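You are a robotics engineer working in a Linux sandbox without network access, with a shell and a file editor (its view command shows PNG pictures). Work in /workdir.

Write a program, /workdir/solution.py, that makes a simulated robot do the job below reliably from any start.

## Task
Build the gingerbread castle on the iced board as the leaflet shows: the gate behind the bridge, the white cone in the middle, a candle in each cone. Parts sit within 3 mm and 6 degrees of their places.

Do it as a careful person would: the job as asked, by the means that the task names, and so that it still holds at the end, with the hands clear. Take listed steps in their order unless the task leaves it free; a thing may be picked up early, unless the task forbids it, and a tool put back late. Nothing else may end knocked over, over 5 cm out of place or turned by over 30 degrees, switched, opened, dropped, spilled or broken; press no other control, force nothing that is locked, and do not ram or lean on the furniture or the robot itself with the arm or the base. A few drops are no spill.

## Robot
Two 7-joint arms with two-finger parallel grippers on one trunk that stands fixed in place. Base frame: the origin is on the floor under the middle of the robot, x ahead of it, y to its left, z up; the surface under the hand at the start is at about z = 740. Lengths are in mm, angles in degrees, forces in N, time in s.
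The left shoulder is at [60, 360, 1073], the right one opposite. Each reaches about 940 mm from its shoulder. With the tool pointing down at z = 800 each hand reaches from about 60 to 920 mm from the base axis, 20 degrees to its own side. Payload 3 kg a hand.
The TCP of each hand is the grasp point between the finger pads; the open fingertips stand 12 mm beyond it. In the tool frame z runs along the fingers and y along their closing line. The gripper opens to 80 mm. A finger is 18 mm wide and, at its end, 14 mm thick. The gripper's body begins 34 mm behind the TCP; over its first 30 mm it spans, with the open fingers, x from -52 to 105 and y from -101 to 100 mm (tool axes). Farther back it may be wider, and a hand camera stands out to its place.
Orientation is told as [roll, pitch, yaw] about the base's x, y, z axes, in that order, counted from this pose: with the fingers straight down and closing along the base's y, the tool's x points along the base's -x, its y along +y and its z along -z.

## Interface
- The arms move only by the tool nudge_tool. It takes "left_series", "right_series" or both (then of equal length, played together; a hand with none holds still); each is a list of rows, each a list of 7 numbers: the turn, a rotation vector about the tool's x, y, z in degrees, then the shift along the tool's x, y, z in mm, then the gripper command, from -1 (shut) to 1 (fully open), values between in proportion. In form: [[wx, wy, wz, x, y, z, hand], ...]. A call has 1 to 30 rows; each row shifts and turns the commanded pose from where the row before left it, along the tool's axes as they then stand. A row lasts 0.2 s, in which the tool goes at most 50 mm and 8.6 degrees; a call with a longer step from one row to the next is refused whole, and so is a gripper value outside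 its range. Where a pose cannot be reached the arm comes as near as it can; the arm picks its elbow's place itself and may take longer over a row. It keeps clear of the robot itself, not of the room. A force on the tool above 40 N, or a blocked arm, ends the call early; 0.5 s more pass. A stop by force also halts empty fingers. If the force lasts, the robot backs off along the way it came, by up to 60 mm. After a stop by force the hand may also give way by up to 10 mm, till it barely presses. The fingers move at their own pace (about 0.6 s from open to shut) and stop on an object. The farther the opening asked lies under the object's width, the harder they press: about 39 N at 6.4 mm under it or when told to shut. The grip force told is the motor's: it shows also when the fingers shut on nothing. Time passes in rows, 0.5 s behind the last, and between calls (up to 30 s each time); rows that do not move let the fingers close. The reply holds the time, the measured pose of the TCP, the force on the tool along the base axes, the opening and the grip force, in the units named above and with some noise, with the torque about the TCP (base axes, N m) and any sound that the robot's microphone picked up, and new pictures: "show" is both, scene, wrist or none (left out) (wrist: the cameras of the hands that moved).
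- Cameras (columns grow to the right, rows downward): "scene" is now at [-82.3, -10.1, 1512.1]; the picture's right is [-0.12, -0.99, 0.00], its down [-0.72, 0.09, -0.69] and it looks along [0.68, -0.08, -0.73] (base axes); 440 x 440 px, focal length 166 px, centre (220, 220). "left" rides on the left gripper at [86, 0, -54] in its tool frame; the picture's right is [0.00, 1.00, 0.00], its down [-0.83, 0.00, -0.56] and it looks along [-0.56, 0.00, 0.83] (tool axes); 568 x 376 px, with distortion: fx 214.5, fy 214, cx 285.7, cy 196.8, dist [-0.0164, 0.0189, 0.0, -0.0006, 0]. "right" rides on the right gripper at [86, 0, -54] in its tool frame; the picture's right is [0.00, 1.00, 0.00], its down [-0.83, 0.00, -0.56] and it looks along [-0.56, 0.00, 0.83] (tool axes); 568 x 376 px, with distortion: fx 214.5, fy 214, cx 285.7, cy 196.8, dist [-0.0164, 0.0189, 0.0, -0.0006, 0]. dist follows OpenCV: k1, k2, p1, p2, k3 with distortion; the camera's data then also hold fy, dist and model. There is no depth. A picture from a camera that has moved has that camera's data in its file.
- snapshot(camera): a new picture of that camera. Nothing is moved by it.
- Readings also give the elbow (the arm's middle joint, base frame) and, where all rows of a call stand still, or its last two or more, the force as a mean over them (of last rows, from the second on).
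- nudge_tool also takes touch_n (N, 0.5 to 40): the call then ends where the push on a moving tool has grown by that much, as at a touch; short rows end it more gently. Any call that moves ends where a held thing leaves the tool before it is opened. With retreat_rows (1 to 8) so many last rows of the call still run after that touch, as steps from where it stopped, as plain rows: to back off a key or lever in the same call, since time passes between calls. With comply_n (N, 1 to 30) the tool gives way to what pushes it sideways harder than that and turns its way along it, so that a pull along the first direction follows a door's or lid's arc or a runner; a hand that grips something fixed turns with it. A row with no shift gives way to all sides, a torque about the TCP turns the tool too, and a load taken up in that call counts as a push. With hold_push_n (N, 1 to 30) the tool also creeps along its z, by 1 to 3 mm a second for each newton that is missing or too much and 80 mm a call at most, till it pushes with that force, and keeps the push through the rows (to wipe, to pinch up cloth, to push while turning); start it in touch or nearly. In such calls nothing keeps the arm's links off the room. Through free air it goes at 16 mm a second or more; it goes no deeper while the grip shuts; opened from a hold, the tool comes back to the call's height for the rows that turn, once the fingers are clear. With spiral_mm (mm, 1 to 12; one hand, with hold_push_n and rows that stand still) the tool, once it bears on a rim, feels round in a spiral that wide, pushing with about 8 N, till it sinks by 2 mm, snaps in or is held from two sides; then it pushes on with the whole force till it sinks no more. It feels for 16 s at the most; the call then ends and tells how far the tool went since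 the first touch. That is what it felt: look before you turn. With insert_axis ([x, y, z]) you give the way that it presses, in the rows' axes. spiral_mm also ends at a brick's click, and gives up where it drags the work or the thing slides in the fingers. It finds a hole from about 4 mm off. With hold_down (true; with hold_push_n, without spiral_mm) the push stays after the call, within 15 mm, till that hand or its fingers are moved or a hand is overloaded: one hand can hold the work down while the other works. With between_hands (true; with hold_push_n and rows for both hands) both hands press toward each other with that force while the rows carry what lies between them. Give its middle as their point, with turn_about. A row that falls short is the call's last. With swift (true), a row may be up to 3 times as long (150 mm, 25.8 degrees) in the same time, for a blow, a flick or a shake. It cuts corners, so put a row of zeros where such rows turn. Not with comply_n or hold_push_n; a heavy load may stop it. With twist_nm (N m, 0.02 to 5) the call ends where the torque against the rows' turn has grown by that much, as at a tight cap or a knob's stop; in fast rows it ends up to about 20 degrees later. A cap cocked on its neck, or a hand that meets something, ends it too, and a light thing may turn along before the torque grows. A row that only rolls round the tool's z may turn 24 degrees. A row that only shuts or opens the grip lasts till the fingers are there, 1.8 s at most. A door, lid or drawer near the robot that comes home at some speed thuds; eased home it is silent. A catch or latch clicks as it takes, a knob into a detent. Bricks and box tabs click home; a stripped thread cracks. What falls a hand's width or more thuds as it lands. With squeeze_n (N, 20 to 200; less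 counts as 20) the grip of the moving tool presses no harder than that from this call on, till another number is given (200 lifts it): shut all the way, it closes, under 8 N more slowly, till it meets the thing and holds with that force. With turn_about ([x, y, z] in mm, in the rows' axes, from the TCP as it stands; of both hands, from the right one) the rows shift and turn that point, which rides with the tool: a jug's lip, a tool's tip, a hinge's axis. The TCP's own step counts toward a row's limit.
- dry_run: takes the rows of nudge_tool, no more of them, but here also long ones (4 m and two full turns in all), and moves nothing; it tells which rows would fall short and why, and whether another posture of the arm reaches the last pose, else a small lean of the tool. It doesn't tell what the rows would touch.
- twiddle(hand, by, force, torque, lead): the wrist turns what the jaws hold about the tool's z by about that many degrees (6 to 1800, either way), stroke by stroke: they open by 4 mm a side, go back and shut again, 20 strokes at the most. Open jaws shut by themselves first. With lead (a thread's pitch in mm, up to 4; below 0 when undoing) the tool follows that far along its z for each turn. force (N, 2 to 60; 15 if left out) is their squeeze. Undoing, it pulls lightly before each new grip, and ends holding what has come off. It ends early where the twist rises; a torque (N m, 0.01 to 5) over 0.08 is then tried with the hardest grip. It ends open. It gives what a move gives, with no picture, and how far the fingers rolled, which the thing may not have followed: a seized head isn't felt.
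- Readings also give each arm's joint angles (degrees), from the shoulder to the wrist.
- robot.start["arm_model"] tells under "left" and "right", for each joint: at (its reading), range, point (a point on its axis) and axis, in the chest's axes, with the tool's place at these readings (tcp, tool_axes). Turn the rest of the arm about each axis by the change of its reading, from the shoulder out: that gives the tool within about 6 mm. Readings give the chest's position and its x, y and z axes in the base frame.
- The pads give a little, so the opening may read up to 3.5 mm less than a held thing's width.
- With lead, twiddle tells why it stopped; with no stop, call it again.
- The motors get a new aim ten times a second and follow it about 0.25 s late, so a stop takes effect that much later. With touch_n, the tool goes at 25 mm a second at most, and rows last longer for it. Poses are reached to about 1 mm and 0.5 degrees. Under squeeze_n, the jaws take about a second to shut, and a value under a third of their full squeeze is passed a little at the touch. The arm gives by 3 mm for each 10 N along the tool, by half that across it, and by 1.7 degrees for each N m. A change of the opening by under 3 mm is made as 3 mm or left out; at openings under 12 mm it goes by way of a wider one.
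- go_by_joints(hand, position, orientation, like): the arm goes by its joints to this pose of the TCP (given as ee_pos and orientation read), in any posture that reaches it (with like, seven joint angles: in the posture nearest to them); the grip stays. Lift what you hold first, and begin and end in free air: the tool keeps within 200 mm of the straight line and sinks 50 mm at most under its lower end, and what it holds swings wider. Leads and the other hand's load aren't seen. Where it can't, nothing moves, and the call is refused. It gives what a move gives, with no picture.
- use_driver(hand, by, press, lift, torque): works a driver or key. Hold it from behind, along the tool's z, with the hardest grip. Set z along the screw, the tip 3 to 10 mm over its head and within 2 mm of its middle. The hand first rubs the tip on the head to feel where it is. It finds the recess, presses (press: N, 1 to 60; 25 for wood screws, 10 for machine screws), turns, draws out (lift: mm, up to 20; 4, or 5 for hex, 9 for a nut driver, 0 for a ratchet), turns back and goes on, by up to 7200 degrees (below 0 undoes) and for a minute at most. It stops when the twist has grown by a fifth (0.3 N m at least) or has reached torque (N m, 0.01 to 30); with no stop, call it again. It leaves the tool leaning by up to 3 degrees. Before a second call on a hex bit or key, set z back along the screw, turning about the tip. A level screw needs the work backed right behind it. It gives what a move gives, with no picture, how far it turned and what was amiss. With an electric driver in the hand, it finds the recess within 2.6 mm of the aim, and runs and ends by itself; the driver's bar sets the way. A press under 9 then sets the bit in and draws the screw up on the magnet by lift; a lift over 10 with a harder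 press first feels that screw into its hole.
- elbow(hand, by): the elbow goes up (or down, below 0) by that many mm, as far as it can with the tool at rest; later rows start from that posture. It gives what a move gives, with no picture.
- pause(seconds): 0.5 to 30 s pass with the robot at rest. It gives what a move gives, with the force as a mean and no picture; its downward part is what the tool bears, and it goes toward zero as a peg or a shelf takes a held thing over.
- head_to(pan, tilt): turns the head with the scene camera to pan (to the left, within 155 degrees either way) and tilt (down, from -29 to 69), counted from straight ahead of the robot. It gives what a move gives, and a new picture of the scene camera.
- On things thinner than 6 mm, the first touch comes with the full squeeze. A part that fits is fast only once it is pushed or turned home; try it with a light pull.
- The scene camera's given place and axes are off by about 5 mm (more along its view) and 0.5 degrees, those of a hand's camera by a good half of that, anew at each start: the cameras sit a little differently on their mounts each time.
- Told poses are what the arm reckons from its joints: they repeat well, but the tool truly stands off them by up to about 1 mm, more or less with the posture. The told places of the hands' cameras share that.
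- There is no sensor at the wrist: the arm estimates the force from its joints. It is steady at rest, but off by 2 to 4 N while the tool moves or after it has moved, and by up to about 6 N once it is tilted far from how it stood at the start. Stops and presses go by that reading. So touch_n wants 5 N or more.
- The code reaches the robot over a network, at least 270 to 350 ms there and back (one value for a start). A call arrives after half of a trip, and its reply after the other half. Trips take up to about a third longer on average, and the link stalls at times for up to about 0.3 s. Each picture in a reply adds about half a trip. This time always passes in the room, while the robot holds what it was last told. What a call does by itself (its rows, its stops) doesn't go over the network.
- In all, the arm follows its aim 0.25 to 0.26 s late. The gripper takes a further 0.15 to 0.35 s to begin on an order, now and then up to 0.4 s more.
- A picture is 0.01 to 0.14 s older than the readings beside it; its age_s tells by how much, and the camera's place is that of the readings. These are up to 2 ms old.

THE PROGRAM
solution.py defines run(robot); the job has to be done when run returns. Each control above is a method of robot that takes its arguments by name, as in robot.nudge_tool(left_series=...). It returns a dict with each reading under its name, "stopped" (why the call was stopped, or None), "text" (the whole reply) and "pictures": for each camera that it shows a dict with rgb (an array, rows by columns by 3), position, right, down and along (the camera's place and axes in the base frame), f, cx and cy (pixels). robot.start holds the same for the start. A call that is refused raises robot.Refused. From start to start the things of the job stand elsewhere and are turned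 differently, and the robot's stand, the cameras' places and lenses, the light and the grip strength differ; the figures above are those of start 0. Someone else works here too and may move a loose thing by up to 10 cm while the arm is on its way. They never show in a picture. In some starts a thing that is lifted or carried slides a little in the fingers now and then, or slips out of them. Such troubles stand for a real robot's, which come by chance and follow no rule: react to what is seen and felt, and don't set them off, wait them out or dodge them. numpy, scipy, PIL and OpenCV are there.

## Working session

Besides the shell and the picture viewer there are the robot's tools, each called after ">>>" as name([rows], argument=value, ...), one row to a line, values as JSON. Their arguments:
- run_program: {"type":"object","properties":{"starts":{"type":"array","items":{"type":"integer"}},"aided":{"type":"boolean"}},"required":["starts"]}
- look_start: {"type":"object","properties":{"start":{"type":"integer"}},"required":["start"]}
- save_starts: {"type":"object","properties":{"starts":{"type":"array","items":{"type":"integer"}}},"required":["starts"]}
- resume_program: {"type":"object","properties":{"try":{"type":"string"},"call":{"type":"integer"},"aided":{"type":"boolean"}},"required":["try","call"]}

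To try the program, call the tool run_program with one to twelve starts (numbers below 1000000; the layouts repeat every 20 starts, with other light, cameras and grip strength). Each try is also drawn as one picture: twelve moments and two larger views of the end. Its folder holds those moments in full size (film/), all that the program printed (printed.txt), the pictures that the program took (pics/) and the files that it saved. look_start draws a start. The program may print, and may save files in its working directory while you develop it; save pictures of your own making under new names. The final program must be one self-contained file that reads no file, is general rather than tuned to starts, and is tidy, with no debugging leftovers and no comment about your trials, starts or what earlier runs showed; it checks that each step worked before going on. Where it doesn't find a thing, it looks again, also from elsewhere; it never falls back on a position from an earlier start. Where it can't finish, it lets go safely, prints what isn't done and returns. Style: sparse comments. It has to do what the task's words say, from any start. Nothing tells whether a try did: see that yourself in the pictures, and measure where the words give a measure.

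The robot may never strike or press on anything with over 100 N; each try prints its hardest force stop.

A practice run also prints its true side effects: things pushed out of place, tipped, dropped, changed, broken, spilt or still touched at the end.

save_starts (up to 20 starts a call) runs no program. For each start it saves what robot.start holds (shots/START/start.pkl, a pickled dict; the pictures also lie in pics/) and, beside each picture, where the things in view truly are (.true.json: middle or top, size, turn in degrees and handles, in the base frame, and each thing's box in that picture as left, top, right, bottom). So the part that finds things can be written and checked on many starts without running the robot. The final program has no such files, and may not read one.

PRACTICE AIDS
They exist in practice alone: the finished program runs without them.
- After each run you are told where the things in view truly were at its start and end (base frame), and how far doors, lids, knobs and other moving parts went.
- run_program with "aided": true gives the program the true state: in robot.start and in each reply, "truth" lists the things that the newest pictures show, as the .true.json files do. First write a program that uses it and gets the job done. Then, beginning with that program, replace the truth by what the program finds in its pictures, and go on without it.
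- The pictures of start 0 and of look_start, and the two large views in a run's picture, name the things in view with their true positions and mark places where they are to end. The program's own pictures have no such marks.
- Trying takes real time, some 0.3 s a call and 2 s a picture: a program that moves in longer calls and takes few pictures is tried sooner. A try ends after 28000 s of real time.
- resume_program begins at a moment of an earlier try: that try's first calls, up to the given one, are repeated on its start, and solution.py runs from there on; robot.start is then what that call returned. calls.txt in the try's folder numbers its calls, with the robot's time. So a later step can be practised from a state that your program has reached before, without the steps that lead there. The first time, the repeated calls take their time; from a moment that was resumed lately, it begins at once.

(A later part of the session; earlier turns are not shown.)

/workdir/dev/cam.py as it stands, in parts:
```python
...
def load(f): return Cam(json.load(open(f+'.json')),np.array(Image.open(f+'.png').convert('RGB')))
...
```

```bash
cd /workdir && cat src/60_plan.py src/65_scene.py
```

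```text
# ---------------------------------------------------------------- planning

@dataclasses.dataclass
class Handling:
    """How a kind of part is gripped and set in."""
    count: int
    width: float
    height: float
    symmetry: int
    entry: float
    before: float
    after: float
    yaws: tuple = (0,)
    offsets: tuple = (0,)
    slack: float = 0
    socket: float = 0
    pushes: tuple = (6, 8)
    play: tuple = (2, 2, 2, 5, 5, 3)

    def grasps(self):
        return [tool_pose((0, 0, self.height), yaw) @ frame((offset, 0, 0), pitch=pitch)
                for pitch in (0, 10, -10, 20, -20, 30, -30, 42, -42, 52, -52)
                for yaw in self.yaws for offset in self.offsets]

    def turns(self):
        return [frame(yaw=360 * k / self.symmetry) for k in range(self.symmetry)]


PARTS = {
    "keep": Handling(1, 48, 83, 4, 6, 70, 62),
    "tower": Handling(4, 36, 63, 1, 6, 58, 50, yaws=(0, 90, 180, 270)),
    "wall": Handling(3, 6, 46, 2, 87, 28, 15, slack=34, socket=18, play=(2, 0.7, 1.5, 0.7, 1.5, 0.7)),
    "gate": Handling(1, 6, 46, 2, 87, 28, 15, slack=34, socket=18, play=(2, 0.7, 1.5, 0.7, 1.5, 0.7)),
    "bridge": Handling(1, 30, 18, 2, 6, 48, 37, yaws=(90,), offsets=(0, 6, -6, 10, -10), slack=4, pushes=(5, 5)),
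    "pink cone": Handling(4, 32, 18, 24, 8, 52, 46),
    "white cone": Handling(1, 32, 18, 24, 8, 52, 46),
    "candle": Handling(5, 6, 33, 24, 14, 24, 20, socket=13),
}


class Place:
    """Where a part belongs in the castle's frame, and the places that carry it."""

    def __init__(self, step, kind, at, yaw=0, on=()):
        self.step, self.kind, self.pose, self.on = step, kind, frame(at, yaw), on
        self.thing = self.close_up = None


def leaflet():
    floor = -UP * POCKET_DEPTH
    keep = Place(1, "keep", floor)
    towers = [Place(2, "tower", at + floor, 90 * k) for k, at in enumerate(CORNERS)]
    panels = [Place(3, "wall" if k else "gate", (CORNERS[k] + CORNERS[k - 3]) / 2, 90 * k, (towers[k], towers[k - 3]))
              for k in range(4)]
    cones = [Place(5, "pink cone", t.pose[:3, 3] + UP * 85, on=(t,)) for t in towers]
    cones.append(Place(5, "white cone", floor + UP * 105, on=(keep,)))
    candles = [Place(6, "candle", c.pose[:3, 3] + UP * 36, on=(c,)) for c in cones]
    return [keep, *towers, *panels, Place(4, "bridge", BRIDGE_AT + floor), *cones, *candles]


def gap_between(shape, pose, others, limit=12.0):
    """The least distance, up to limit, from a shape to others; below zero where they overlap."""
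    points, gap = apply(pose, shape.edges[:, 0]), limit
    for other, place in others:
        near = np.linalg.norm(points - apply(place, other.middle), axis=1) < other.radius + 25
        if near.any():
            gap = min(gap, other.distance(place, points[near]).min(),
                      shape.distance(pose, apply(place, other.edges[:, 0])).min())
        if gap < -30:
            break
    return gap


def hand_gap(tool, opening, others):
    """As gap_between, also to the trays; away from the fingers their rims count."""
    hand = hand_shape(round(opening))
    corners = apply(tool, hand.corners)
    floor = TRAY + 14 * (hand.corners[:, 2] < -30)
    return min((corners[:, 2] - floor).min() + 1.5, gap_between(hand, tool, others))


@dataclasses.dataclass
class Stance:
    """A part's pose, the tool's pose on it, and how far over that the hand has to let go."""
    cost: float
    pose: np.ndarray = None
    tool: np.ndarray = None
    short: float = 0.0


def room_for(tool, opening, others, slack):
    """The least rise, up to slack, that keeps the hand clear, and the gap then."""
    rise, gap = 0.0, hand_gap(tool, opening, others)
    while gap < 2.5 and rise + 2.5 - gap <= slack:
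        rise = min(slack, rise + max(2.6 - gap, 1))
        gap = hand_gap(shifted(tool, UP * rise), opening, others)
    return rise, gap


def stance(arm, part, pose, grasp, opening, others, slack=0, below=np.inf):
    """The best of a part's equal poses for one grasp."""
    best = Stance(below)
    poses = [pose @ turn for turn in part.turns]
    efforts = [arm.effort(p @ grasp) for p in poses]
    for k in np.argsort(efforts):
        if efforts[k] >= best.cost:
            break
        rise, gap = room_for(poses[k] @ grasp, opening, others, slack)
        cost = efforts[k] + 0.1 * rise + 0.7 * max(0, 8 - gap)
        if gap >= 2.5 and cost < best.cost:
            best = Stance(cost, poses[k], poses[k] @ grasp, rise)
    return best if best.pose is not None else Stance(np.inf)


@dataclasses.dataclass
class Transfer:
    cost: float
    arm: Arm = None
    thing: Thing = None
    grasp: int = 0
    pick: Stance = None
    put: Stance = None
    place: Place = None
    seat: np.ndarray = None
    setbacks: int = 0


def plan_transfer(arms, thing, targets, others, burden, below=np.inf):
    """The best way for one arm to take a thing to one of the target poses."""
    part, best = PARTS[thing.kind], Transfer(below)
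    for (k, grasp), arm in itertools.product(enumerate(part.grasps), arms):
        extra = burden(arm, thing, k) + abs(grasp[:2, 3]).sum() / 10
        least = [min(arm.effort(p @ turn @ grasp) for p in poses for turn in part.turns)
                 for poses in ([thing.pose], targets)]
        if extra + sum(least) >= best.cost:
            continue
        pick = stance(arm, part, thing.pose, grasp, part.before, others, 0, best.cost - extra - least[1])
        for target in targets if pick.pose is not None else ():
            put = stance(arm, part, target, grasp, part.after, others, part.slack, best.cost - extra - pick.cost)
            if put.pose is not None:
                best = Transfer(extra + pick.cost + put.cost, arm, thing, k, pick, put)
    return best if best.arm else Transfer(np.inf)


# ---------------------------------------------------------------- keeping track of things

SURVEY = ((0, -5, 310), (-60, 20, 290), (60, 10, 290), (-45, -5, 260), (100, 0, 260), (0, 28, 260))
RESTING = (0.8, 0.8, 0.6, 0.4, 0.4, 1)


class Scene:
    """Knows where the board and the parts are, and moves the hands about to find that out."""

    def __init__(self, robot):
        self.robot = robot
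        self.arms = [Arm(robot, name) for name in ("right", "left")]
        self.places = leaflet()
        self.board = self.room = None
        self.unfound = collections.Counter()
        self.things, self.spots, self.sockets, self.trays, self.traces = [], [], [], [], []

    @property
    def loose(self):
        return [t for t in self.things if not t.place]

    def bodies(self, but=None):
        return [t.body for t in self.things if t is not but]

    def obstacles(self, but=None):
        return self.bodies(but) + [(BOARD, self.board)]

    @property
    def centre(self):
        return apply(self.board, BOARD_MIDDLE)

    def set_board(self, pose):
        for thing in self.things:
            if thing.place:
                thing.pose = pose @ inverse(self.board) @ thing.pose
        self.board = pose

    def forget(self, thing):
        self.things.remove(thing)
        if thing.place:
            thing.place.thing = None

    def lose(self, thing):
        self.forget(thing)
        self.traces.append(thing.middle)

    def lacking(self):
        known = collections.Counter(t.kind for t in self.things)
        return collections.Counter({kind: part.count for kind, part in PARTS.items()}) - known

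    def route(self, arm, start, goal):
        """Poses from start to goal that keep the hand and its load above all things and off the door."""
        points = hand_shape(80).corners
        if arm.load:
            points = np.vstack([points, apply(arm.hold, arm.load.shape.corners) + (0, 0, 12)])
        a, b = start[:2, 3], goal[:2, 3]
        top = TRAY + max([64] + [SHAPES[kind].height for kind in self.lacking()])
        for thing in self.things:
            at = thing.middle[:2]
            nearest = a + (b - a) * np.clip((at - a) @ (b - a) / ((b - a) @ (b - a) + 1e-6), 0, 1)
            if thing is not arm.load and np.linalg.norm(at - nearest) < (170 if thing.place else 270):
                top = max(top, thing.top)
        z = top + 25 - min((points @ p[2, :3]).min() for p in arm.between(start, goal, 999, 15) + [start])
        ends = [at_height(p, max(z, p[2, 3])) for p in (start, goal)]
        path = ends
        for aside in range(20, 200, 20):
            way = [p for leg in zip(path, path[1:]) for p in arm.between(*leg, 25)]
            if min(map(self.room.gap, way)) > min(20, *map(self.room.gap, ends)) - 3:
                break
            path = [ends[0], *(shifted(p, (-aside / 3, -aside, 0)) for p in ends), ends[1]]
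        return (path if start[2, 3] < z - 3 else path[1:]) + ([goal] if goal[2, 3] < z else [])

    def travel(self, arm, goal, short=False):
        """Goes to goal, or with short only to over it, once the other arm is out of the way."""
        self.make_way(arm)
        path = self.route(arm, arm.tool, goal)
        top = max(p[2, 3] for p in path)
        if path[0][2, 3] > arm.tool[2, 3] and np.allclose(path[0][:2], arm.tool[:2]):
            arm.move(path.pop(0))
        arm.straighten()
        down = len(path) > 1 and goal[2, 3] < top - 25
        arm.move(*(path[:-1] if down else path))
        arm.straighten()
        if down and not short:
            arm.move(goal)

    def park(self, arm):
        if not arm.parked:
            arm.move(*self.route(arm, arm.tool, arm.home))

    def make_way(self, arm):
        for other in self.arms:
            if other is not arm:
                self.park(other)

    def look_at(self, arm, target, turn, pitch, distance):
        """A view of target from about that side, steepness and distance, as the reach allows."""
        for share, k in itertools.product((1, 0.5, 0), sorted(range(7, -10, -1), key=abs)):
            yaw = arm.bearing(target) + share * turn * arm.side * (1 - 0.1 * max(k, 0))
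            pose = camera_pose(target, distance + 8 * k, yaw, pitch - 6 * k)
            pose = at_height(pose, max(p[2, 3] for p in self.route(arm, pose, pose)))
            pose = shifted(pose, (0, min(0, self.room.gap(pose) - 30), 0))
            if arm.effort(pose) < np.inf:
                if arm.load is None:
                    self.make_way(arm)
                    self.rise(arm)
                    arm.asked = 80
                self.travel(arm, pose)
                return arm.look()
        raise Trouble("a place to look at is out of reach")

    def rise(self, arm):
        clear = self.route(arm, arm.tool, arm.tool)[0]
        if clear[2, 3] > arm.tool[2, 3] + 10:
            arm.move(clear)

    def nearest_arm(self, point):
        return min(self.arms, key=lambda arm: np.linalg.norm(point[:2] - arm.shoulder[:2]))

    def find_board(self):
        pictures = self.robot.start["pictures"]
        views = [View(pictures["scene"], told_pose(pictures["scene"]))]
        views += [View(pictures[arm.name], arm.tool @ arm.mount, NEUTRAL, arm.tool, arm.opening) for arm in self.arms]
        turns = [(0, 50), (-25, 45), (25, 45), (0, 65), (0, 35)]
        while True:
            self.board, score = spot_board(views[0], (600, 0), 440)
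            if score < 0.4:
                self.board, score = max((spot_board(v, (600, 0), 440) for v in views), key=lambda found: found[1])
            if score >= 0.4:
                break
            if not turns:
                raise Trouble("the board was not found")
            pan, down = turns.pop(0)
            picture = self.robot.head_to(pan=pan, tilt=down)["pictures"]["scene"]
            views[0] = View(picture, told_pose(picture))
        self.room = Room(views, self.centre)
        for arm in self.arms:
            arm.room = self.room

    def calibrate(self, arm):
        """Finds how the camera sits on the hand, and its colour cast, from the board and the finger pads."""
        for turns in ((60, 0, -60), (-45, 10, 45), (30, -10, -70)):
            views = [self.look_at(arm, self.centre, turn, -5 if abs(turn) > 20 else -15, 240) for turn in turns]
            icing = np.vstack([v.rgb[v.maps["icing"] > 0.8] for v in views])
            if len(icing) < 5000:
                continue
            balance = np.median(chroma(icing), axis=1) - GREEN, np.median(icing.mean(1))
            for view in views:
                view.set_balance(balance)
            guess, _ = spot_board(views[1], self.centre, 160)
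            fit = Fit(views, [(BOARD, guess)], (20, 20, 0.3, 0.05, 0.05, 5), self.bodies(),
                      (10, 10, 6, 4, 2.5, 2, 2), lens_sigma=(4, 4, 6, 0.7, 0.7, 0.7))
            self.set_board(upright(fit.pose, ICING))
            if fit.share > 0.55:
                arm.mount, arm.balance = arm.mount @ fit.lens, balance
                return
        raise Trouble(f"the {arm.name} camera could not be set by the board")

    def refit(self, views, thing, sigma=(20, 20, 0.5, 0.02, 0.02, 20), reaches=(4, 2.5, 2), but=None):
        if PARTS[thing.kind].symmetry > 4:
            sigma = (*sigma[:5], 0.01)
        return Fit(views, [thing.body], sigma, self.obstacles(but or thing), reaches)

    def search(self, views, centre):
        """Adds the lacking things that show in the views."""
        space, found = Search(views, centre, 220), []
        for kinds in (["keep"], ["tower"], ["wall", "gate"], ["white cone", "pink cone"], ["bridge"], ["candle"]):
            shape, symmetry = SHAPES[kinds[0]], PARTS[kinds[0]].symmetry
            yaws = [0] if symmetry > 4 else range(0, 180 if symmetry == 2 else 90, 6)
            if not any(self.lacking()[kind] for kind in kinds):
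                continue
            for pose in space.candidates(shape.solids[0], [frame(UP * TRAY, yaw) for yaw in yaws], self.bodies()):
                if gap_between(shape, pose, self.bodies()) < -2:
                    continue
                thing = Thing(identify(views, kinds[0], pose, self.bodies())[0], pose)
                fit = self.refit(views, thing)
                if fit.share > 0.3 and fit.support > 25 and sum(self.lacking()[kind] for kind in kinds):
                    thing.pose = upright(fit.pose, TRAY)
                    self.things.append(thing)
                    found.append(thing)
        unsure = []
        for thing in found:
            thing.pose = upright(self.refit(views, thing).pose, TRAY)
            thing.kind, thing.pose, sure = identify(views, thing.kind, thing.pose, self.bodies(thing))
            if not sure:
                unsure.append(thing)
        counts = collections.Counter(t.kind for t in self.things)
        return found, unsure + [t for t in found if counts[t.kind] > PARTS[t.kind].count]

    def review(self, views, but=None):
        """Forgets the things that should show plainly in the views and do not."""
        gone = []
        for thing in self.things:
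            near = [v for v in views if np.linalg.norm(thing.middle - v.eye) < 380 and v.sees(thing.middle[None], (), 20)]
            colour, area = presence(near, *thing.body, self.obstacles(thing))
            if thing is not but and area > 40 and colour < 0.25:
                fit = self.refit(near, thing, RESTING, (3, 2))
                if fit.extent > 25 and fit.share < 0.15:
                    gone.append(thing)
        for thing in gone:
            self.lose(thing)
        return gone

    def survey(self, centre):
        """Looks round centre from three sides, and from more while things there are unclear."""
        arm, views, found = self.nearest_arm(centre), [], []
        for side in SURVEY:
            views.append(self.look_at(arm, np.r_[centre[:2], ICING], *side))
            if len(views) >= 3:
                for thing in found:
                    self.forget(thing)
                self.review(views)
                found, unsure = self.search(views, centre)
                if not unsure:
                    break
        return found

    def get_to_know(self):
        if not self.trays:
            self.find_board()
        for arm in self.arms[len(self.trays):]:
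            self.calibrate(arm)
            tray = self.centre + (0, 315 * arm.side, 0)
            found = self.survey(tray)
            self.trays.append(tray)
            self.sockets += [(t.kind, t.pose) for t in found if PARTS[t.kind].socket]
            if sum(t.kind == "tower" or "cone" in t.kind for t in found) > 5:
                (x, y), size, yaw = cv2.minAreaRect(np.float32([t.pose[:2, 3] for t in found]))
                steps = np.linspace(-0.5, 0.5, 7)
                self.spots = apply(frame((x, y, TRAY), yaw), [(i * size[0], j * size[1], 0) for i in steps for j in steps])

    def find_lacking(self):
        """Looks where things were last seen, then all over the table."""
        for centre in [*self.traces[::-1][:2], self.centre, *self.trays]:
            if self.lacking():
                self.survey(centre)
        self.traces, self.unfound = [], self.lacking()
        if self.unfound:
            raise Trouble("not found: " + ", ".join(self.unfound))

    def follow_board(self, views):
        def fit_at(pose, sigma, reaches):
            castle = [(t.shape, pose @ inverse(self.board) @ t.pose) for t in self.things if t.place]
            return Fit(views, [(BOARD, pose), *castle], sigma, [t.body for t in self.loose], reaches)
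        fit = fit_at(upright(self.board, ICING), (0.7, 0.7, 0.5, 0.08, 0.08, 0.15), (3, 2, 2))
        if fit.share < 0.4:
            guesses = [self.board] + [spot_board(v, self.centre, 180)[0] for v in views]
            fits = [fit_at(upright(g, ICING), (8, 8, 0.5, 0.08, 0.08, 4), (12, 10, 6, 4, 2.5, 2)) for g in guesses]
            fit = max(fits, key=lambda fit: fit.share)
            if fit.share < 0.45:
                raise Trouble("the board is not where it was")
        self.set_board(fit.pose)

    def verify(self, thing, views, marks):
        """Takes a part off the list of placed ones if it sits askew or, with marks, is the wrong one or way round."""
        seated = self.refit(views, thing, RESTING, (3, 2))
        guesses = [(shifted(thing.pose, UP * z), PARTS[thing.kind].play) for z in range(0, 20, 4)]
        if thing.kind == "bridge":
            guesses += [(thing.pose @ frame((0, 1.5 * s, 3), roll=8 * s), (0.7, 0.7, 0.5, 1, 1, 1)) for s in (1, -1)]
        free = max((self.refit(views, Thing(thing.kind, pose), sigma, (5, 3, 2), thing) for pose, sigma in guesses),
                   key=lambda fit: fit.support)
        off = np.linalg.norm(apply(free.pose, thing.shape.middle) - thing.middle)
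        turn = np.linalg.norm(untwist(inverse(thing.pose) @ free.pose)[3:])
        kind, pose, sure = identify(views, thing.kind, thing.pose, self.obstacles(thing))
        if (off > 2.6 or turn > 5) and free.support > 1.25 * seated.support + 8 and free.share > max(0.35, seated.share + 0.05):
            thing.pose = free.pose
        elif marks and sure and (kind != thing.kind or not np.allclose(pose, thing.pose)):
            thing.kind, thing.pose = kind, pose
        else:
            return
        print(f"Setback: a {thing.kind} does not sit right.")
        thing.place.thing = thing.place = None

    def inspect(self, new):
        """Looks at the castle from three sides for parts that are gone or sit wrong; the new places are checked closer."""
        arm = self.nearest_arm(self.centre)
        views = [self.look_at(arm, self.board[:3, 3] + UP * 50, *side) for side in ((0, 0, 270), (-65, 10, 270), (65, 10, 270))]
        self.follow_board(views)
        self.review(views)
        for place in self.places[::-1]:
            if place.thing and not any(other.thing and place in other.on for other in self.places):
                close = [place.close_up] if place in new and place.kind == "bridge" and place.close_up else []
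                self.verify(place.thing, views + close, place in new)
```

```bash
cd /workdir && cat src/70_build.py dev/hook.py dev/data.py dev/drop.py
```

```text
# ---------------------------------------------------------------- the job

HELD = (0.5, 0.4, 0.4, 0.4, 0.6, 0.5)
SLID = (1.5, 0.4, 3, 0.4, 4, 0.5)
NUDGES = [(0, 0), (0, 0), (0, 1.2), (0, -1.2), (1.2, 0), (-1.2, 0), (1.3, 1.3), (-1.3, -1.3), (1.3, -1.3), (-1.3, 1.3)]


class Builder(Scene):
    def __init__(self, robot):
        super().__init__(robot)
        self.failures = collections.Counter()
        self.job, self.unchecked = None, []

    def burden(self, arm, thing, grasp):
        return 3 * max(0, self.failures[arm, thing.kind, grasp] - 1) + 0.5 * arm.parked

    def rests(self, thing, near):
        """Free poses on the trays where a part can be left, the nearest first."""
        part = PARTS[thing.kind]
        if part.socket:
            poses, room = [pose for kind, pose in self.sockets if PARTS[kind].socket == part.socket], 3
        else:
            yaws = [0] if part.symmetry > 4 else range(0, 360 // part.symmetry, 45)
            poses, room = [frame(spot, yaw) for spot in self.spots for yaw in yaws], 25
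        poses.sort(key=lambda pose: np.linalg.norm((pose - near)[:3, 3]))
        return (pose for pose in poses if gap_between(thing.shape, pose, self.bodies(thing), room) >= room)

    def plan_direct(self, things, target):
        best = Transfer(np.inf)
        for thing in things:
            plan = plan_transfer(self.arms, thing, [target], self.obstacles(thing), self.burden, best.cost)
            best = plan if plan.arm else best
        return best

    def plan_relay(self, things, target, onward):
        """A transfer to a free spot of a tray; with onward, one from where the part can be taken to target."""
        best = Transfer(np.inf)
        for thing in things:
            others = self.obstacles(thing)
            for rest in itertools.islice(self.rests(thing, target), 96):
                more = 0.0
                if onward:
                    more = plan_transfer(self.arms, Thing(thing.kind, rest), [target], others, self.burden, best.cost).cost
                first = plan_transfer(self.arms, thing, [rest], others, self.burden, best.cost - more) if more < best.cost else best
                if first.cost + more < best.cost:
                    best = dataclasses.replace(first, cost=first.cost + more)
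                if best.cost < 6:
                    return best
        return best

    def plan(self, place):
        """A transfer that the arm can follow: to the place, or to a tray where that has to come first."""
        target = self.board @ place.pose
        things = self.in_the_way(place)[:1] or [t for t in self.loose if t.kind == place.kind]
        fitting = things[0].kind == place.kind
        for _ in range(12):
            plan = self.plan_direct(things if fitting else [], target)
            plan.place = place
            if plan.cost > (100 if PARTS[place.kind].socket else 30):
                relay = self.plan_relay(things, target, fitting)
                plan = relay if relay.cost + 15 < plan.cost else plan
            if not plan.arm:
                break
            self.make_way(plan.arm)
            ends = [[shifted(s.tool, UP * 130), s.tool, shifted(s.tool, UP * 130)] for s in (plan.pick, plan.put)]
            if plan.arm.can_follow(ends[0] + ends[1]):
                return plan
            self.failures[plan.arm, plan.thing.kind, plan.grasp] += 6
        raise Trouble(f"there is no way to bring a {place.kind} to its place")

    def confirm(self, thing, view):
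        near = self.refit([view], thing, (0.5, 0.5, 0.5, 0.02, 0.02, 0.7), (3, 2))
        wide = self.refit([view], thing, (3, 3, 0.6, 0.02, 0.02, 1.5), (8, 4, 2.5, 2))
        fit = wide if wide.share > near.share + 0.1 else near
        if fit.extent > 12:
            if fit.share < 0.25:
                self.lose(thing)
                raise Trouble(f"the {thing.kind} is not where it was")
            thing.pose = fit.pose

    def expect_all(self, view, but=None):
        for gone in self.review([view], but):
            raise Trouble(f"a {gone.kind} is not where it was")

    def pick(self, plan):
        arm, thing, part = plan.arm, plan.thing, PARTS[plan.thing.kind]
        thing.pose, grasp = plan.pick.pose, part.grasps[plan.grasp]
        self.rise(arm)
        arm.asked = part.before
        clear = max(thing.top + 32, *(t.top + 22 for t in self.loose))
        self.travel(arm, at_height(thing.pose @ grasp, clear))
        view = arm.look()
        self.confirm(thing, view)
        self.expect_all(view, thing)
        goal = thing.pose @ grasp
        if not arm.reach(at_height(goal, clear - 10), goal):
            arm.move(at_height(arm.tool, clear), pace=15)
            self.lose(thing)
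            raise Trouble(f"the hand met something on its way to the {thing.kind}")
        self.confirm(thing, arm.look())
        off = untwist(inverse(arm.tool) @ thing.pose @ grasp)
        if np.linalg.norm(off[:3]) > 4:
            raise Trouble(f"the {thing.kind} is not between the fingers")
        arm.set_opening(0)
        if abs(arm.opening - part.width + 1) > 3:
            arm.set_opening(part.before)
            self.lose(thing)
            raise Trouble(f"the {thing.kind} was not gripped")
        arm.load, arm.hold = thing, twist(off * (1, 0, 1, 0, 1, 0)) @ inverse(grasp)
        arm.move(shifted(arm.tool, UP * 20), pace=8)

    def follow_load(self, arm, view):
        """Finds how the load sits in the hand; it may have slid down between the fingers."""
        thing, about = arm.load, frame(arm.tool[:3, 3], arm.angles(arm.tool)[2])

        def fit_at(drop, sigma, reaches):
            return Fit([view], [(thing.shape, shifted(thing.pose, -UP * drop))], sigma, self.obstacles(thing), reaches, about)
        fit = fit_at(0, HELD, (3, 2))
        if fit.share < 0.75:
            slid = max((fit_at(drop, SLID, (6, 3, 2)) for drop in range(-6, 34, 3)), key=lambda fit: fit.share)
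            if slid.share > max(0.6, fit.share + 0.15):
                fit, thing.pose, arm.hold = slid, slid.pose, inverse(arm.tool) @ slid.pose
        if fit.share < 0.2 and presence([view], *thing.body, [])[0] < 0.6:
            raise Trouble(f"the {thing.kind} is not seen in the hand")

    def align(self, arm, target, place, height):
        """Holds the load at about that height over its target, and gives the target as last seen."""
        on_board = inverse(self.board) @ target
        for _ in range(6):
            view = arm.look()
            self.follow_load(arm, view)
            if place:
                self.follow_board([view])
                target = self.board @ on_board
            off = untwist(inverse(target) @ arm.load.pose)
            beside = np.linalg.norm(off[:2])
            if abs(off[2] - height) < 8 and beside < 2 and np.linalg.norm(off[3:]) < 1.5:
                return target
            goal = shifted(target, UP * height) @ inverse(arm.hold)
            if beside > 20:
                self.travel(arm, goal, short=True)
                continue
            way = [at_height(goal, max(goal[2, 3], arm.tool[2, 3]))] * int(beside > 4)
            way += [shifted(goal, UP * 20)] * int(off[2] > height + 30)
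            if way:
                arm.move(*way, pace=25)
            if not arm.reach(goal):
                arm.move(shifted(arm.tool, UP * 20), pace=8)
        raise Trouble(f"the {arm.load.kind} does not come to rest over its place")

    def lower(self, arm, target, entry):
        """Lowers the load into its seat, as far as the hand has room, and tells whether it got there."""
        thing, part = arm.load, PARTS[arm.load.kind]
        seated = target @ inverse(arm.hold)
        short, gap = room_for(seated, part.after, self.obstacles(thing), part.slack)
        if gap < 1:
            raise Trouble(f"the hand has no room to set the {thing.kind} in")
        goal = shifted(seated, UP * (short or -1.5))
        if arm.reach(shifted(seated, UP * (entry + 5))):
            arm.move(shifted(seated, UP * (entry + 2.5)), pace=5)
            for force in part.pushes:
                last = shifted(goal, UP * max(0, arm.tool[2, 3] - goal[2, 3] - 1))
                arm.feel(last, goal, force=force, pace=2 if entry < 20 else 4)
                if (arm.tool - seated)[2, 3] < short + 2.5:
                    return True
        arm.move(at_height(arm.tool, max(seated[2, 3] + entry + 12, arm.tool[2, 3] + 8)), pace=8)
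        return False

    def put(self, arm, target, place=None):
        thing, part = arm.load, PARTS[arm.load.kind]
        entry = part.entry if place else part.socket
        self.travel(arm, shifted(target, UP * (entry + 14)) @ inverse(arm.hold), short=True)
        for _ in range(6):
            target = self.align(arm, target, place, entry + 12)
            nudge = NUDGES[self.failures[place or thing] % len(NUDGES)]
            self.failures[place or thing] += 1
            if self.lower(arm, target @ frame((*nudge, 0)), entry):
                break
        else:
            raise Trouble(f"the {thing.kind} does not go in")
        arm.load, thing.pose, thing.place = None, target, place
        if place:
            place.thing = thing
            self.unchecked.append(place)
        arm.set_opening(part.after)
        arm.move(shifted(arm.tool, UP * 12), at_height(arm.tool, max(thing.top + 32, arm.tool[2, 3] + 20)), pace=15)
        view = arm.look()
        if place:
            self.follow_board([view])
            place.close_up = view
        self.expect_all(view)

    def set_aside(self, arm):
        """Leaves the load on a tray."""
        thing, part = arm.load, PARTS[arm.load.kind]
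        best = Stance(np.inf)
        for rest in itertools.islice(self.rests(thing, thing.pose), 200):
            other = stance(arm, part, rest, inverse(arm.hold), part.after, self.obstacles(thing), part.slack, best.cost)
            best = other if other.cost < best.cost else best
        if best.pose is None:
            raise Trouble(f"there is no room to set the {thing.kind} down")
        self.put(arm, best.pose)

    def free_hands(self, once_more):
        for arm in self.arms:
            thing, arm.load = arm.load, None
            if thing:
                arm.set_opening(0)
                if arm.opening < 2.5:
                    self.lose(thing)
                    continue
                arm.load, place = thing, self.job.place
                if once_more and place:
                    self.put(arm, self.board @ self.job.seat, place)
                else:
                    self.set_aside(arm)

    def in_the_way(self, place):
        return [t for t in self.loose if gap_between(SHAPES[place.kind], self.board @ place.pose, [t.body]) < 5]

    def next_place(self):
        def order(place):
            x, _, z = (self.board @ place.pose)[:3, 3]
            return place.step, round(z - self.board[2, 3], -1), not self.in_the_way(place), -x
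        return min((p for p in self.places if not p.thing), key=order, default=None)

    def work(self):
        """Sets the parts in, and looks the castle over after each step of the leaflet."""
        while (place := self.next_place()) or self.unchecked:
            if self.unchecked and (not place or place.step > self.unchecked[-1].step):
                self.inspect(self.unchecked)
                self.unchecked = []
            elif self.lacking() - self.unfound or not any(t.kind == place.kind for t in self.loose):
                self.find_lacking()
            else:
                self.job = self.plan(place)
                self.job.seat = inverse(self.board) @ self.job.put.pose
                self.pick(self.job)
                self.put(self.job.arm, self.job.put.pose, self.job.place)
                self.job = None

    def build(self):
        setbacks = collections.Counter()
        while sum(setbacks.values()) < 30 and max(setbacks.values(), default=0) < 5:
            try:
                self.get_to_know()
                self.free_hands(self.job is not None and self.job.setbacks < 2)
                return self.work()
            except Trouble as trouble:
                print(f"Setback: {trouble}.")
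                setbacks[str(trouble), sum(p.thing is not None for p in self.places)] += 1
                if self.job:
                    self.job.setbacks += 1
                    self.failures[self.job.arm, self.job.thing.kind, self.job.grasp] += 1

    def finish(self):
        """Leaves the hands empty and clear, and says what is not done."""
        with contextlib.suppress(Trouble):
            self.free_hands(False)
        for arm in self.arms if self.room else ():
            with contextlib.suppress(Trouble):
                if arm.load:
                    arm.feel(at_height(arm.tool, TABLE), pace=5, force=8)
                    part, arm.load = PARTS[arm.load.kind], None
                    arm.set_opening(part.after)
                self.park(arm)
        missing = collections.Counter(p.kind for p in self.places if not p.thing)
        if missing:
            print("Not done, not in place:", ", ".join(f"{n} x {kind}" for kind, n in missing.items()))
        else:
            print("The castle is built" + (", but its last parts are not checked." if self.unchecked else "."))


def run(robot):
    builder = Builder(robot)
    builder.build()
    builder.finish()


# ================================================================ development logging
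import pickle, time, os, traceback
np.set_printoptions(precision=1, suppress=True, linewidth=200)
_LOG = open('log.txt', 'w'); _N = [0, 0]; _B = []; _LAST = {}
def say(*a): print(*a, file=_LOG, flush=True)
def _truth(kind, at):
    names = {'keep': 'big ginger', 'tower': 'grooved', 'panel': 'panel', 'bridge': 'bridge', 'pink cone': 'pink', 'white cone': 'white', 'candle': 'candle', 'board': 'board'}
    ts = [t for t in _LAST.get('truth') or [] if names[kind] in t['name']]
    if not ts: return ''
    t = min(ts, key=lambda t: np.linalg.norm(np.array(t['centre']) - at))
    return 'T(d%s yaw%g tilt%g)' % (np.array(t['centre']) - at, t['yaw'], t['tilt'])
_send = Arm.send
class _Spy:
    def __init__(s, r): s._r = r; s.n = 0
    def __getattr__(s, k):
        f = getattr(s._r, k)
        if k in ('start', 'Refused'): return f
        def g(**a):
            s.n += 1; r = f(**a); _LAST['raw'] = r; return r
        return g
def send(self, rows, **o):
    try: r = _send(self, rows, **o); _N[0] += 1
    except Trouble:
        r = _LAST['raw']; say('    SLIP call', self.robot.n, self.tool[:3, 3], np.array(self.angles(self.tool)[:3]), 't=%.0f' % r['clock'], r['stopped'], [l for l in r['text'].split('\n') if 'sound' in l.lower()]); raise
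    if r.get('truth') and o.get('show'): _LAST['truth'] = r['truth']
    _LAST['r'] = r
    extra = [l for l in r['text'].split('\n') if any(w in l.lower() for w in ('sound', 'hear', 'short', 'reach', 'thud'))]
    if r['stopped'] or extra: say('    stop', self.name, str(r['stopped']).split('; the commanded')[0].replace('the force on the tool changed by as much as was asked','touch'), extra, r[self.name + '_ft_force'], 't=%.0f' % r['clock'], self.tool[:3, 3], 'open', self.opening)
    return r
Arm.send = send
_look = Arm.look
def look(self):
    v = _look(self); _N[1] += 1; b = _B[0]; r = _LAST['r']
    os.makedirs('v', exist_ok=True)
    pickle.dump(dict(pic=r['pictures'][self.name], arm=self.name, tool=self.tool, mount=self.mount, bal=self.balance, opening=self.opening, board=b.board, truth=r.get('truth'),
                     things=[(t.kind, t.pose, b.places.index(t.place) if t.place else None, t is self.load) for t in b.things], clock=r['clock']), open('v/%03d.pkl' % _N[1], 'wb'))
    say('  look', _N[1], self.name, self.tool[:3, 3], np.array(self.angles(self.tool)[:3]), 'open %.1f t=%.0f' % (self.opening, r['clock']), 'elb', np.array(r[self.name + '_elbow']).round())
    return v
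Arm.look = look
_fit = Fit.__init__; _QUIET = [0]
def fit(self, views, bodies, *a, **k):
    _fit(self, views, bodies, *a, **k); shape = bodies[0][0]
    if not _QUIET[0]:
        kind = 'board' if shape is BOARD else [n for n, s in SHAPES.items() if s is shape][0].replace('wall', 'panel').replace('gate', 'panel')
        at = apply(self.pose, shape.middle + ((0, 0, -6) if kind == 'board' else 0))
        say('      fit', kind, self.shift, 'q%.2f n%d' % (self.share, self.extent), 'sd', self.doubt, _truth(kind, at), *(['lens', untwist(self.lens)] if k.get('lens_sigma') else []))
Fit.__init__ = fit
_search = Builder.search
def search(self, *a, **k):
    _QUIET[0] += 1; t = time.process_time()
    try: r = _search(self, *a, **k)
    finally: _QUIET[0] -= 1
    say('  search %.1fs' % (time.process_time() - t), [(t.kind, *map(int, t.pose[:3, 3]), int(heading(t.pose[:, 0])), int(tilt(t.pose))) for t in r[0]], 'unsure', [t.kind for t in r[1]])
    return r
Builder.search = search
_review = Builder.review
def review(self, *a, **k):
    _QUIET[0] += 1
    try: r = _review(self, *a, **k)
    finally: _QUIET[0] -= 1
    if r: say('  GONE', [(t.kind, t.pose[:3, 3]) for t in r])
    return r
Builder.review = review
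_plan = Builder.plan
def save(b):
    os.makedirs('s', exist_ok=True)
    pickle.dump(dict(board=b.board, room=vars(b.room), spots=b.spots, trays=b.trays, traces=b.traces, arms=[(a.mount, a.balance, a.asked) for a in b.arms],
        things=[(t.kind, t.pose, b.places.index(t.place) if t.place else None) for t in b.things], sockets=b.sockets), open('s/%07.1f.pkl' % _LAST['r']['clock'], 'wb'))
_move = Arm.move
def move(self, *path, **k):
    _move(self, *path, **k)
    if k.get('pace') == 5: say('    near err', (self.tool - path[-1])[:3, 3], untwist(inverse(path[-1]) @ self.tool)[3:])
Arm.move = move
def plan(self, place):
    t = time.process_time(); save(self); p = _plan(self, place); d = p.place
    say('PLAN', self.places.index(place), place.kind, p.arm.name, 'direct' if d else 'RELAY', 'cost %.1f' % p.cost, 'grasp', p.grasp, np.array(p.arm.angles(p.pick.tool)[1:3]), np.array(p.arm.angles(p.put.tool)[1:3]), 'short %.1f' % p.put.short, '%.1fs' % (time.process_time() - t))
    return p
Builder.plan = plan
_feel = Arm.feel
def feel(self, *path, **k):
    r = _feel(self, *path, **k); say('    feel', r, 'err', (self.tool - path[-1])[:3, 3], untwist(inverse(path[-1]) @ self.tool)[3:], 'F', _LAST['r'][self.name + '_ft_force']); return r
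Arm.feel = feel
_fl = Builder.follow_load
def fl(self, arm, view):
    h = arm.hold; _QUIET[0] += 1
    try: _fl(self, arm, view)
    finally: _QUIET[0] -= 1
    if h is not arm.hold: say('    SLID', arm.load.kind, untwist(inverse(h) @ arm.hold))
    Fit([view], [arm.load.body], HELD, self.obstacles(arm.load), (3, 2))
Builder.follow_load = fl
_vf = Builder.verify
def vf(self, thing, views, marks):
    P, pl = thing.pose, thing.place; _QUIET[0] += 1
    try: _vf(self, thing, views, marks)
    finally: _QUIET[0] -= 1
    if not thing.place: say('  ASKEW', self.places.index(pl), thing.kind, untwist(inverse(P) @ thing.pose), _truth(thing.kind.replace('wall', 'panel').replace('gate', 'panel'), apply(P, thing.shape.middle)))
Builder.verify = vf
_tr = Trouble.__init__
def tr(self, *a): say('TROUBLE', *a, 'call', _B[0].robot.n); _tr(self, *a)
Trouble.__init__ = tr
_init = Builder.__init__
def init(self, robot): _init(self, _Spy(robot)); _B.append(self)
Builder.__init__ = init
_run = run
def run(robot):
    try: _run(robot)
    except Exception: say(traceback.format_exc()); print(traceback.format_exc()[-600:])
    print('calls', _N, 'clock', _LAST['r']['clock'], 'cpu %.0f' % time.process_time())
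import sys,glob,pickle,re,numpy as np
for f in sorted(glob.glob('/workdir/src/[0-9]*.py')): exec(compile(open(f).read(),f,'exec'))
from PIL import Image
NOM=np.eye(4);NOM[:3,:3]=np.array([[0,1,0],[-.8272,0,-.562],[-.562,0,.8272]]).T;NOM[:3,3]=[86,0,-54]
KIND={'big gingerbread tower':'keep','grooved gingerbread tower':'tower','gingerbread gate panel':'gate','gingerbread window panel':'wall','chocolate bridge':'bridge','pink wafer cone':'pink cone','white wafer cone':'white cone','birthday candle':'candle','iced cake board':'board'}
def toolof(r,h):
    a=r[h+'_orientation'];return frame(r[h+'_ee_pos'],a[2],a[1],a[0])@TOOL_DOWN
def truthof(L):
    T={}
    for l in L:
        for t in l[2].get('truth',[]): T[(t['name'],tuple(t['centre']))]=t
    out=[]
    for t in T.values():
        k=KIND[t['name']];P=frame([*t['centre'][:2],t['foot_top_z'][0]],t['yaw'])
        if k=='board': P=at_height(P,758)@frame([0,22,0])
        out.append((k,P))
    return out
def shape(k): return BOARD if k=='board' else SHAPES[k]
PAL={'green':(0,120,0),'icing':(0,110,0),'blue':(0,80,255),'crust':(255,60,0),'wafer':(220,200,0),'pink':(255,0,200),'cocoa':(0,200,200),'white':(90,90,90),'window':(0,0,255)}
def classpic(v): return np.clip(sum(v.maps[k][...,None]*np.array(c) for k,c in PAL.items()),0,255).astype(np.uint8)
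def montage(ims,cols,out='/workdir/dev/a.png',sc=1,rot=True):
    ims=[cv2.resize(np.ascontiguousarray(i[::-1,::-1] if rot else i).astype(np.uint8),None,fx=sc,fy=sc,interpolation=cv2.INTER_CUBIC) for i in ims]
    h=max(i.shape[0] for i in ims);w=max(i.shape[1] for i in ims);W=np.zeros((h*-(-len(ims)//cols),w*cols,3),np.uint8)
    for k,i in enumerate(ims): W[k//cols*h:k//cols*h+i.shape[0],k%cols*w:k%cols*w+i.shape[1]]=i
    Image.fromarray(W).save(out)
def loadrun(d): return pickle.load(open(f'/workdir/runs/{d}/log.pkl','rb'))
def viewof(l,mount=NOM,bal=NEUTRAL):
    n,c,r,last=l;tool=toolof(last,c);return View(r['pictures'][c],tool@mount,bal,tool,last[c+'_opening'])
def greenbal(vs):
    x=np.vstack([v.rgb[v.maps['icing']>.9] for v in vs]);return np.median(chroma(x),axis=1)-GREEN,np.median(x.mean(1))
np.set_printoptions(precision=2,suppress=True,linewidth=200)
def draw(v,items,S=3):
    im=cv2.resize(v.rgb.astype(np.uint8),None,fx=S,fy=S,interpolation=cv2.INTER_CUBIC)
    for i,(sh,P) in enumerate(items):
        p,n,c,s=outline(v,sh,P,v.hand+[o for j,o in enumerate(items) if j!=i]);px=v.project(p);g,cl=find_edges(v,px,n,c,2)
        for q,gg,cc in zip(px,g,cl): cv2.circle(im,tuple(((q+.5)*S-.5).round().astype(int)),1,(0,255,255) if cc>.3 and abs(gg)<.7 else (255,255,0) if cc>.3 else (255,0,255),-1)
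    return im
def calibrate(L,h,T,sel=('cal',)):
    vs=[viewof(l) for l in L if l[1]==h and l[0] in sel];bal=greenbal(vs)
    for v in vs:v.set_balance(bal)
    B=[P for k,P in T if k=='board'][0]
    f=Fit(vs,[(BOARD,B)],(20,20,.3,.05,.05,5),[],reaches=(10,10,6,4,2.5,2,2),lens_sigma=(4,4,6,.7,.7,.7))
    return f,bal,vs,B
def sub(f,a,b):
    f='/workdir/src/'+f if '/' not in f else f
    s=open(f).read();assert s.count(a)==1,(f,a,s.count(a));open(f,'w').write(s.replace(a,b))
def loadv(run,n):
    d=pickle.load(open(glob.glob(f'/workdir/runs/{run}*/v/{n:03d}.pkl')[0],'rb'))
    return View(d['pic'],d['tool']@d['mount'],d['bal'],d['tool'],d['opening']),d
def itemsof(d): return [(SHAPES[k],P) for k,P,_,_ in d['things']]+[(BOARD,d['board'])]
class _R:
    class Refused(Exception): pass
def mkbuilder(start):
    r=_R();r.start=pickle.load(open(f'/workdir/shots/{start%20}/start.pkl','rb'));b=Builder(r);b.find_board();return b
def builder(run,n):
    v,d=loadv(run,n);b=mkbuilder(int(glob.glob(f'/workdir/runs/{run}*')[0].split('start')[-1]));b.board=d['board']
    for k,P,pl,_ in d['things']:
        t=Thing(k,P);b.things.append(t)
        if pl is not None: t.place=b.places[pl];t.place.thing=t
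    return b


# ================================================================ drop experiment
_RNG = [None]; _DROP = [None]
_send2 = Arm.send
def send2(self, rows, **o):
    if self.load and _DROP[0] is not None and any(abs(x) > 1e-6 for r in rows for x in r[:6]):
        k = _DROP[0]; _DROP[0] -= len(rows)
        if k < len(rows):
            _DROP[0] = None; g = min(1, (self.opening + 7) / 40 - 1); load, self.load = self.load, None
            _send2(self, [r if i < k else [*r[:6], g] for i, r in enumerate(rows[:k + 3])] + [[0] * 6 + [g]] * 2)
            say('DROP', load.kind, self.tool[:3, 3], 'call', self.robot.n); self.load = load
            return _send2(self, [[0] * 6 + [-1]])
    return _send2(self, rows, **o)
Arm.send = send2
def run(robot):
    b = Builder(robot); seed = int(abs(robot.start['right_ee_pos'][0] * 10 + robot.start['pictures']['scene']['rgb'].sum())); rng = np.random.default_rng(seed)
    b.get_to_know()
    first, last = PLANS[int(round(b.centre[0] / 2)) * 2] if int(round(b.centre[0] / 2)) * 2 in PLANS else list(PLANS.values())[seed % len(PLANS)]
    say('EXP', first, last); n = 0
    while (place := b.next_place()) and n <= last:
        try:
            job = b.plan(place); _DROP[0] = int(rng.integers(3, 30)) if n >= first else None
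            b.pick(job); b.put(job.arm, job.put.pose, job.place)
            if not job.place: continue
        except Trouble as t:
            at = job.arm.tool[:3, 3].copy(); job.arm.load = None; _DROP[0] = None
            if job.thing in b.things: b.forget(job.thing)
            place.thing = True
            try:
                for side in SURVEY[:3]: b.look_at(b.nearest_arm(at), np.r_[at[:2], ICING], *side)
            except Trouble: pass
        n += 1
    for at in (*b.trays, b.centre):
        for side in SURVEY[:3]: b.look_at(b.nearest_arm(at), np.r_[at[:2], ICING], *side)
    print('exp', first, last, 'calls', _N)
PLANS = {-1: (0, 8), -2: (5, 9), -3: (9, 14), -4: (10, 19), -5: (1, 8), -6: (15, 19)}
```

```bash
cd /workdir; ls runs; cat dev/t.py | head -60; python3 - <<'E'
import pickle
d=pickle.load(open('/workdir/runs/014_start60/v/030.pkl','rb'))
for t in d['truth'][:3]: print(t)
E
grep -c . runs/013_start42/log.txt; grep -n "TROUBLE\|SLIP\|search\|GONE\|ASKEW" runs/013_start42/log.txt | cut -c1-250
```

```text
002_start1
003_start0
004_start0
005_start0
006_start14
006_start17
006_start19
006_start3
006_start7
006_start8
007_start0
008_start0
009_start0
009_start14
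009_start3
010_start20
010_start23
010_start28
010_start34
010_start36
010_start37
010_start39
011_start16
012_start16
013_start41
013_start42
013_start43
013_start45
013_start46
013_start49
013_start50
013_start51
013_start52
013_start55
013_start56
013_start58
014_start60
014_start61
014_start62
014_start64
014_start66
014_start67
014_start69
014_start70
014_start72
014_start73
exec(open('/workdir/dev/data.py').read())
for run in sorted(glob.glob('/workdir/runs/014*')):
    run=run.split('/')[-1];L=open(f'/workdir/runs/{run}/log.txt').read().split('\n');print(run)
    for i,l in enumerate(L):
        if l.startswith('DROP'):
            kind=l[5:l.index('[')].strip();at=np.array(l[l.index('[')+1:l.index(']')].split(),float)
            ns=[int(x.split()[1]) for x in L[i:i+9] if x.startswith('  look')][:3]
            pre=[int(x.split()[1]) for x in L[:i] if x.startswith('  look')][-1]
            old={tuple(t['centre']) for n in range(4,pre+1) for t in loadv(run,n)[1]['truth'] or []}
            T={tuple(t['centre']):t for n in ns for t in loadv(run,n)[1]['truth'] or [] if KIND.get(t['name'])==kind and not any(np.linalg.norm(np.subtract(t['centre'],o))<1.8 for o in old)}
            B=loadv(run,pre)[1]['board']
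            print('  ',kind,'foot z %.0f'%(at[2]-PARTS[kind].height),'at',apply(inverse(B),at)[:2].round(),ns[:1],[(apply(inverse(B),t['centre']).round().tolist(),t['tilt']) for t in T.values()])
{'name': 'iced cake board', 'centre': [608.0, -86.0, 749.0], 'size': [208.0, 244.0, 18.0], 'yaw': -85.0, 'tilt': 0, 'foot_top_z': [740.0, 758.0]}
{'name': 'big gingerbread tower', 'centre': [630.0, -83.0, 808.0], 'size': [48.0, 48.0, 113.0], 'yaw': -85.0, 'tilt': 0, 'foot_top_z': [752.0, 865.0]}
{'name': 'grooved gingerbread tower', 'centre': [687.0, -17.0, 798.0], 'size': [36.0, 36.0, 93.0], 'yaw': -175.0, 'tilt': 0, 'foot_top_z': [752.0, 845.0]}
267
8:  search 3.4s [('wall', 605, -310, 744, 90, 0), ('wall', 547, -310, 744, 90, 0), ('wall', 721, -310, 744, 90, 0), ('gate', 663, -310, 744, 90, 0), ('candle', 481, -311, 744, 0, 0), ('candle', 481, -271, 744, 0, 0), ('candle', 481, -231, 744, 0, 0),
16:  search 3.4s [('keep', 724, 266, 744, -2, 0), ('tower', 720, 177, 744, -92, 0), ('tower', 728, 356, 744, -91, 0), ('tower', 640, 180, 744, 87, 0), ('tower', 648, 360, 744, -2, 0), ('pink cone', 499, 367, 744, 0, 0), ('pink cone', 572, 364, 744, 0
92:TROUBLE the left arm was stopped: stopped in row 4 (left hand): the held thing left the tool; the commanded pose is now the measured one call 113
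96:  search 0.5s [('tower', 720, 179, 744, -92, 0)] unsure []
197:TROUBLE the wall has slipped out of the hand call 227
198:    SLIP call 227 [666.5 -89.4 926.8] [ 0.   1.7 -4.2] t=483 stopped in row 2 (right hand): the held thing left the tool; the commanded pose is now the measured one []
202:  search 0.4s [] unsure []
206:  search 0.4s [] unsure []
210:  search 0.5s [] unsure []
214:  search 0.5s [] unsure []
215:TROUBLE not found: wall call 255
219:  search 0.5s [] unsure []
223:  search 0.6s [] unsure []
227:  search 0.5s [] unsure []
228:TROUBLE not found: wall call 280
232:  search 0.5s [] unsure []
236:  search 0.5s [] unsure []
240:  search 0.5s [] unsure []
241:TROUBLE not found: wall call 304
245:  search 0.6s [] unsure []
249:  search 0.5s [] unsure []
253:  search 0.5s [] unsure []
254:TROUBLE not found: wall call 326
258:  search 0.5s [] unsure []
262:  search 0.6s [] unsure []
266:  search 0.5s [] unsure []
267:TROUBLE not found: wall call 350
```

```bash
cd /workdir && python3 dev/t.py 2>&1 | cut -c1-170; cp dev/t.py dev/drops.py
```

```text
014_start60
014_start61
   keep foot z 874 at [-298.   -2.] [15] [([-262.0, 6890.0, -60702.0], 0)]
   tower foot z 896 at [-62.  62.] [20] [([-119.0, 63.0, 12.0], 110)]
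   tower foot z 895 at [-102.   26.] [25] [([-131.0, -54.0, 0.0], 90)]
   tower foot z 880 at [-384.  -86.] [30] []
   tower foot z 832 at [ 62. -61.] [36] [([62.0, -62.0, 40.0], 0)]
   wall foot z 862 at [-1. 62.] [42] [([-1.0, 62.0, 33.0], 0)]
   wall foot z 894 at [309.  -2.] [47] []
   wall foot z 894 at [62.  1.] [52] [([57.0, 132.0, 30.0], 175)]
014_start62
   tower foot z 902 at [-174.   52.] [21] [([1400.0, 6869.0, -60779.0], 102), ([-206.0, 34.0, 32.0], 0)]
   tower foot z 903 at [-205.  -44.] [26] [([4434.0, 7074.0, -60722.0], 1)]
   tower foot z 857 at [-62. -61.] [32] [([-84.0, -176.0, -0.0], 90)]
   tower foot z 818 at [ 62. -62.] [38] [([62.0, -63.0, 40.0], 0)]
   wall foot z 902 at [-1. 63.] [43] [([-4.0, 65.0, 33.0], 0)]
   wall foot z 881 at [-62.   0.] [49] [([-62.0, 0.0, 33.0], 0)]
   wall foot z 862 at [277.  73.] [54] [([279.0, 47.0, 14.0], 69)]
014_start64
   bridge foot z 901 at [ -0. -91.] [60] []
   pink cone foot z 862 at [-260.  -46.] [65] []
   pink cone foot z 902 at [-363.  -52.] [70] [([-416.0, -72.0, 10.0], 0)]
   pink cone foot z 850 at [ 62. -62.] [77] []
   pink cone foot z 924 at [-437.  -15.] [82] []
   white cone foot z 923 at [-347.  -30.] [87] [([-347.0, -29.0, 12.0], 0)]
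014_start66
   tower foot z 902 at [-194.   23.] [20] [([169.0, 7053.0, -60718.0], 1)]
   tower foot z 902 at [-227.  -65.] [25] [([3075.0, 7799.0, -60721.0], 0)]
   tower foot z 901 at [-251.   12.] [30] [([1137.0, 7301.0, -60719.0], 0)]
   tower foot z 902 at [-187.  -93.] [35] [([-230.0, -164.0, 5.0], 90)]
   wall foot z 862 at [349. 176.] [40] []
   wall foot z 862 at [372.  62.] [45] []
   wall foot z 902 at [385.   5.] [50] [([386.0, 8.0, 19.0], 4)]
014_start67
   bridge foot z 901 at [-15. -88.] [61] []
   pink cone foot z 902 at [-237. -122.] [66] [([-237.0, -124.0, 10.0], 0)]
   pink cone foot z 902 at [49. 53.] [71] [([-420.0, -120.0, 10.0], 0), ([-240.0, -117.0, 10.0], 0), ([-419.0, -193.0, 10.0], 0), ([-0.0, 53.0, 76.0], 58)]
   pink cone foot z 858 at [-62. -62.] [77] [([-63.0, -63.0, 104.0], 0), ([-63.0, -62.0, 123.0], 1)]
   pink cone foot z 923 at [-65. -96.] [82] [([-124.0, -111.0, 6.0], 0)]
   white cone foot z 886 at [-1. -0.] [88] [([-2.0, 0.0, 123.0], 0), ([-1.0, 0.0, 143.0], 1)]
014_start69
   pink cone foot z 876 at [-62.  62.] [66] [([-63.0, 61.0, 124.0], 0), ([-129.0, -55.0, -5.0], 104)]
   pink cone foot z 880 at [61. 63.] [73] [([62.0, 63.0, 104.0], 0)]
   pink cone foot z 902 at [-75. -70.] [78] [([-131.0, -102.0, 7.0], 0)]
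   pink cone foot z 858 at [ 62. -62.] [84] [([62.0, -62.0, 105.0], 1)]
   white cone foot z 924 at [ 1. -0.] [91] [([-37.0, -17.0, 85.0], 18)]
014_start70
014_start72
   tower foot z 818 at [62. 62.] [21] [([63.0, 62.0, 40.0], 0)]
   tower foot z 862 at [-397.  107.] [26] []
   tower foot z 789 at [ 61. -62.] [32] [([61.0, -63.0, 62.0], 0)]
   tower foot z 902 at [-216.   94.] [36] [([3699.0, 6410.0, -60716.0], 0)]
   wall foot z 851 at [ 0. 62.] [43] [([2.0, 61.0, 33.0], 0)]
   wall foot z 901 at [69. -2.] [48] [([92.0, -13.0, 33.0], 0)]
   wall foot z 862 at [294.  44.] [53] []
   gate foot z 902 at [124. -41.] [58] [([189.0, -32.0, 23.0], 5)]
014_start73
   tower foot z 791 at [-60.  62.] [21] [([-62.0, 62.0, 60.0], 0)]
   tower foot z 902 at [-212.    8.] [25] [([-212.0, 1.0, 27.0], 53), ([-135.0, -8.0, 14.0], 82)]
   tower foot z 832 at [-201.   66.] [30] []
   wall foot z 877 at [-1. 62.] [40] [([0.0, 61.0, 33.0], 0)]
   wall foot z 902 at [ 42. -14.] [45] [([81.0, -21.0, 33.0], 0)]
   wall foot z 890 at [315. 122.] [50] []
```

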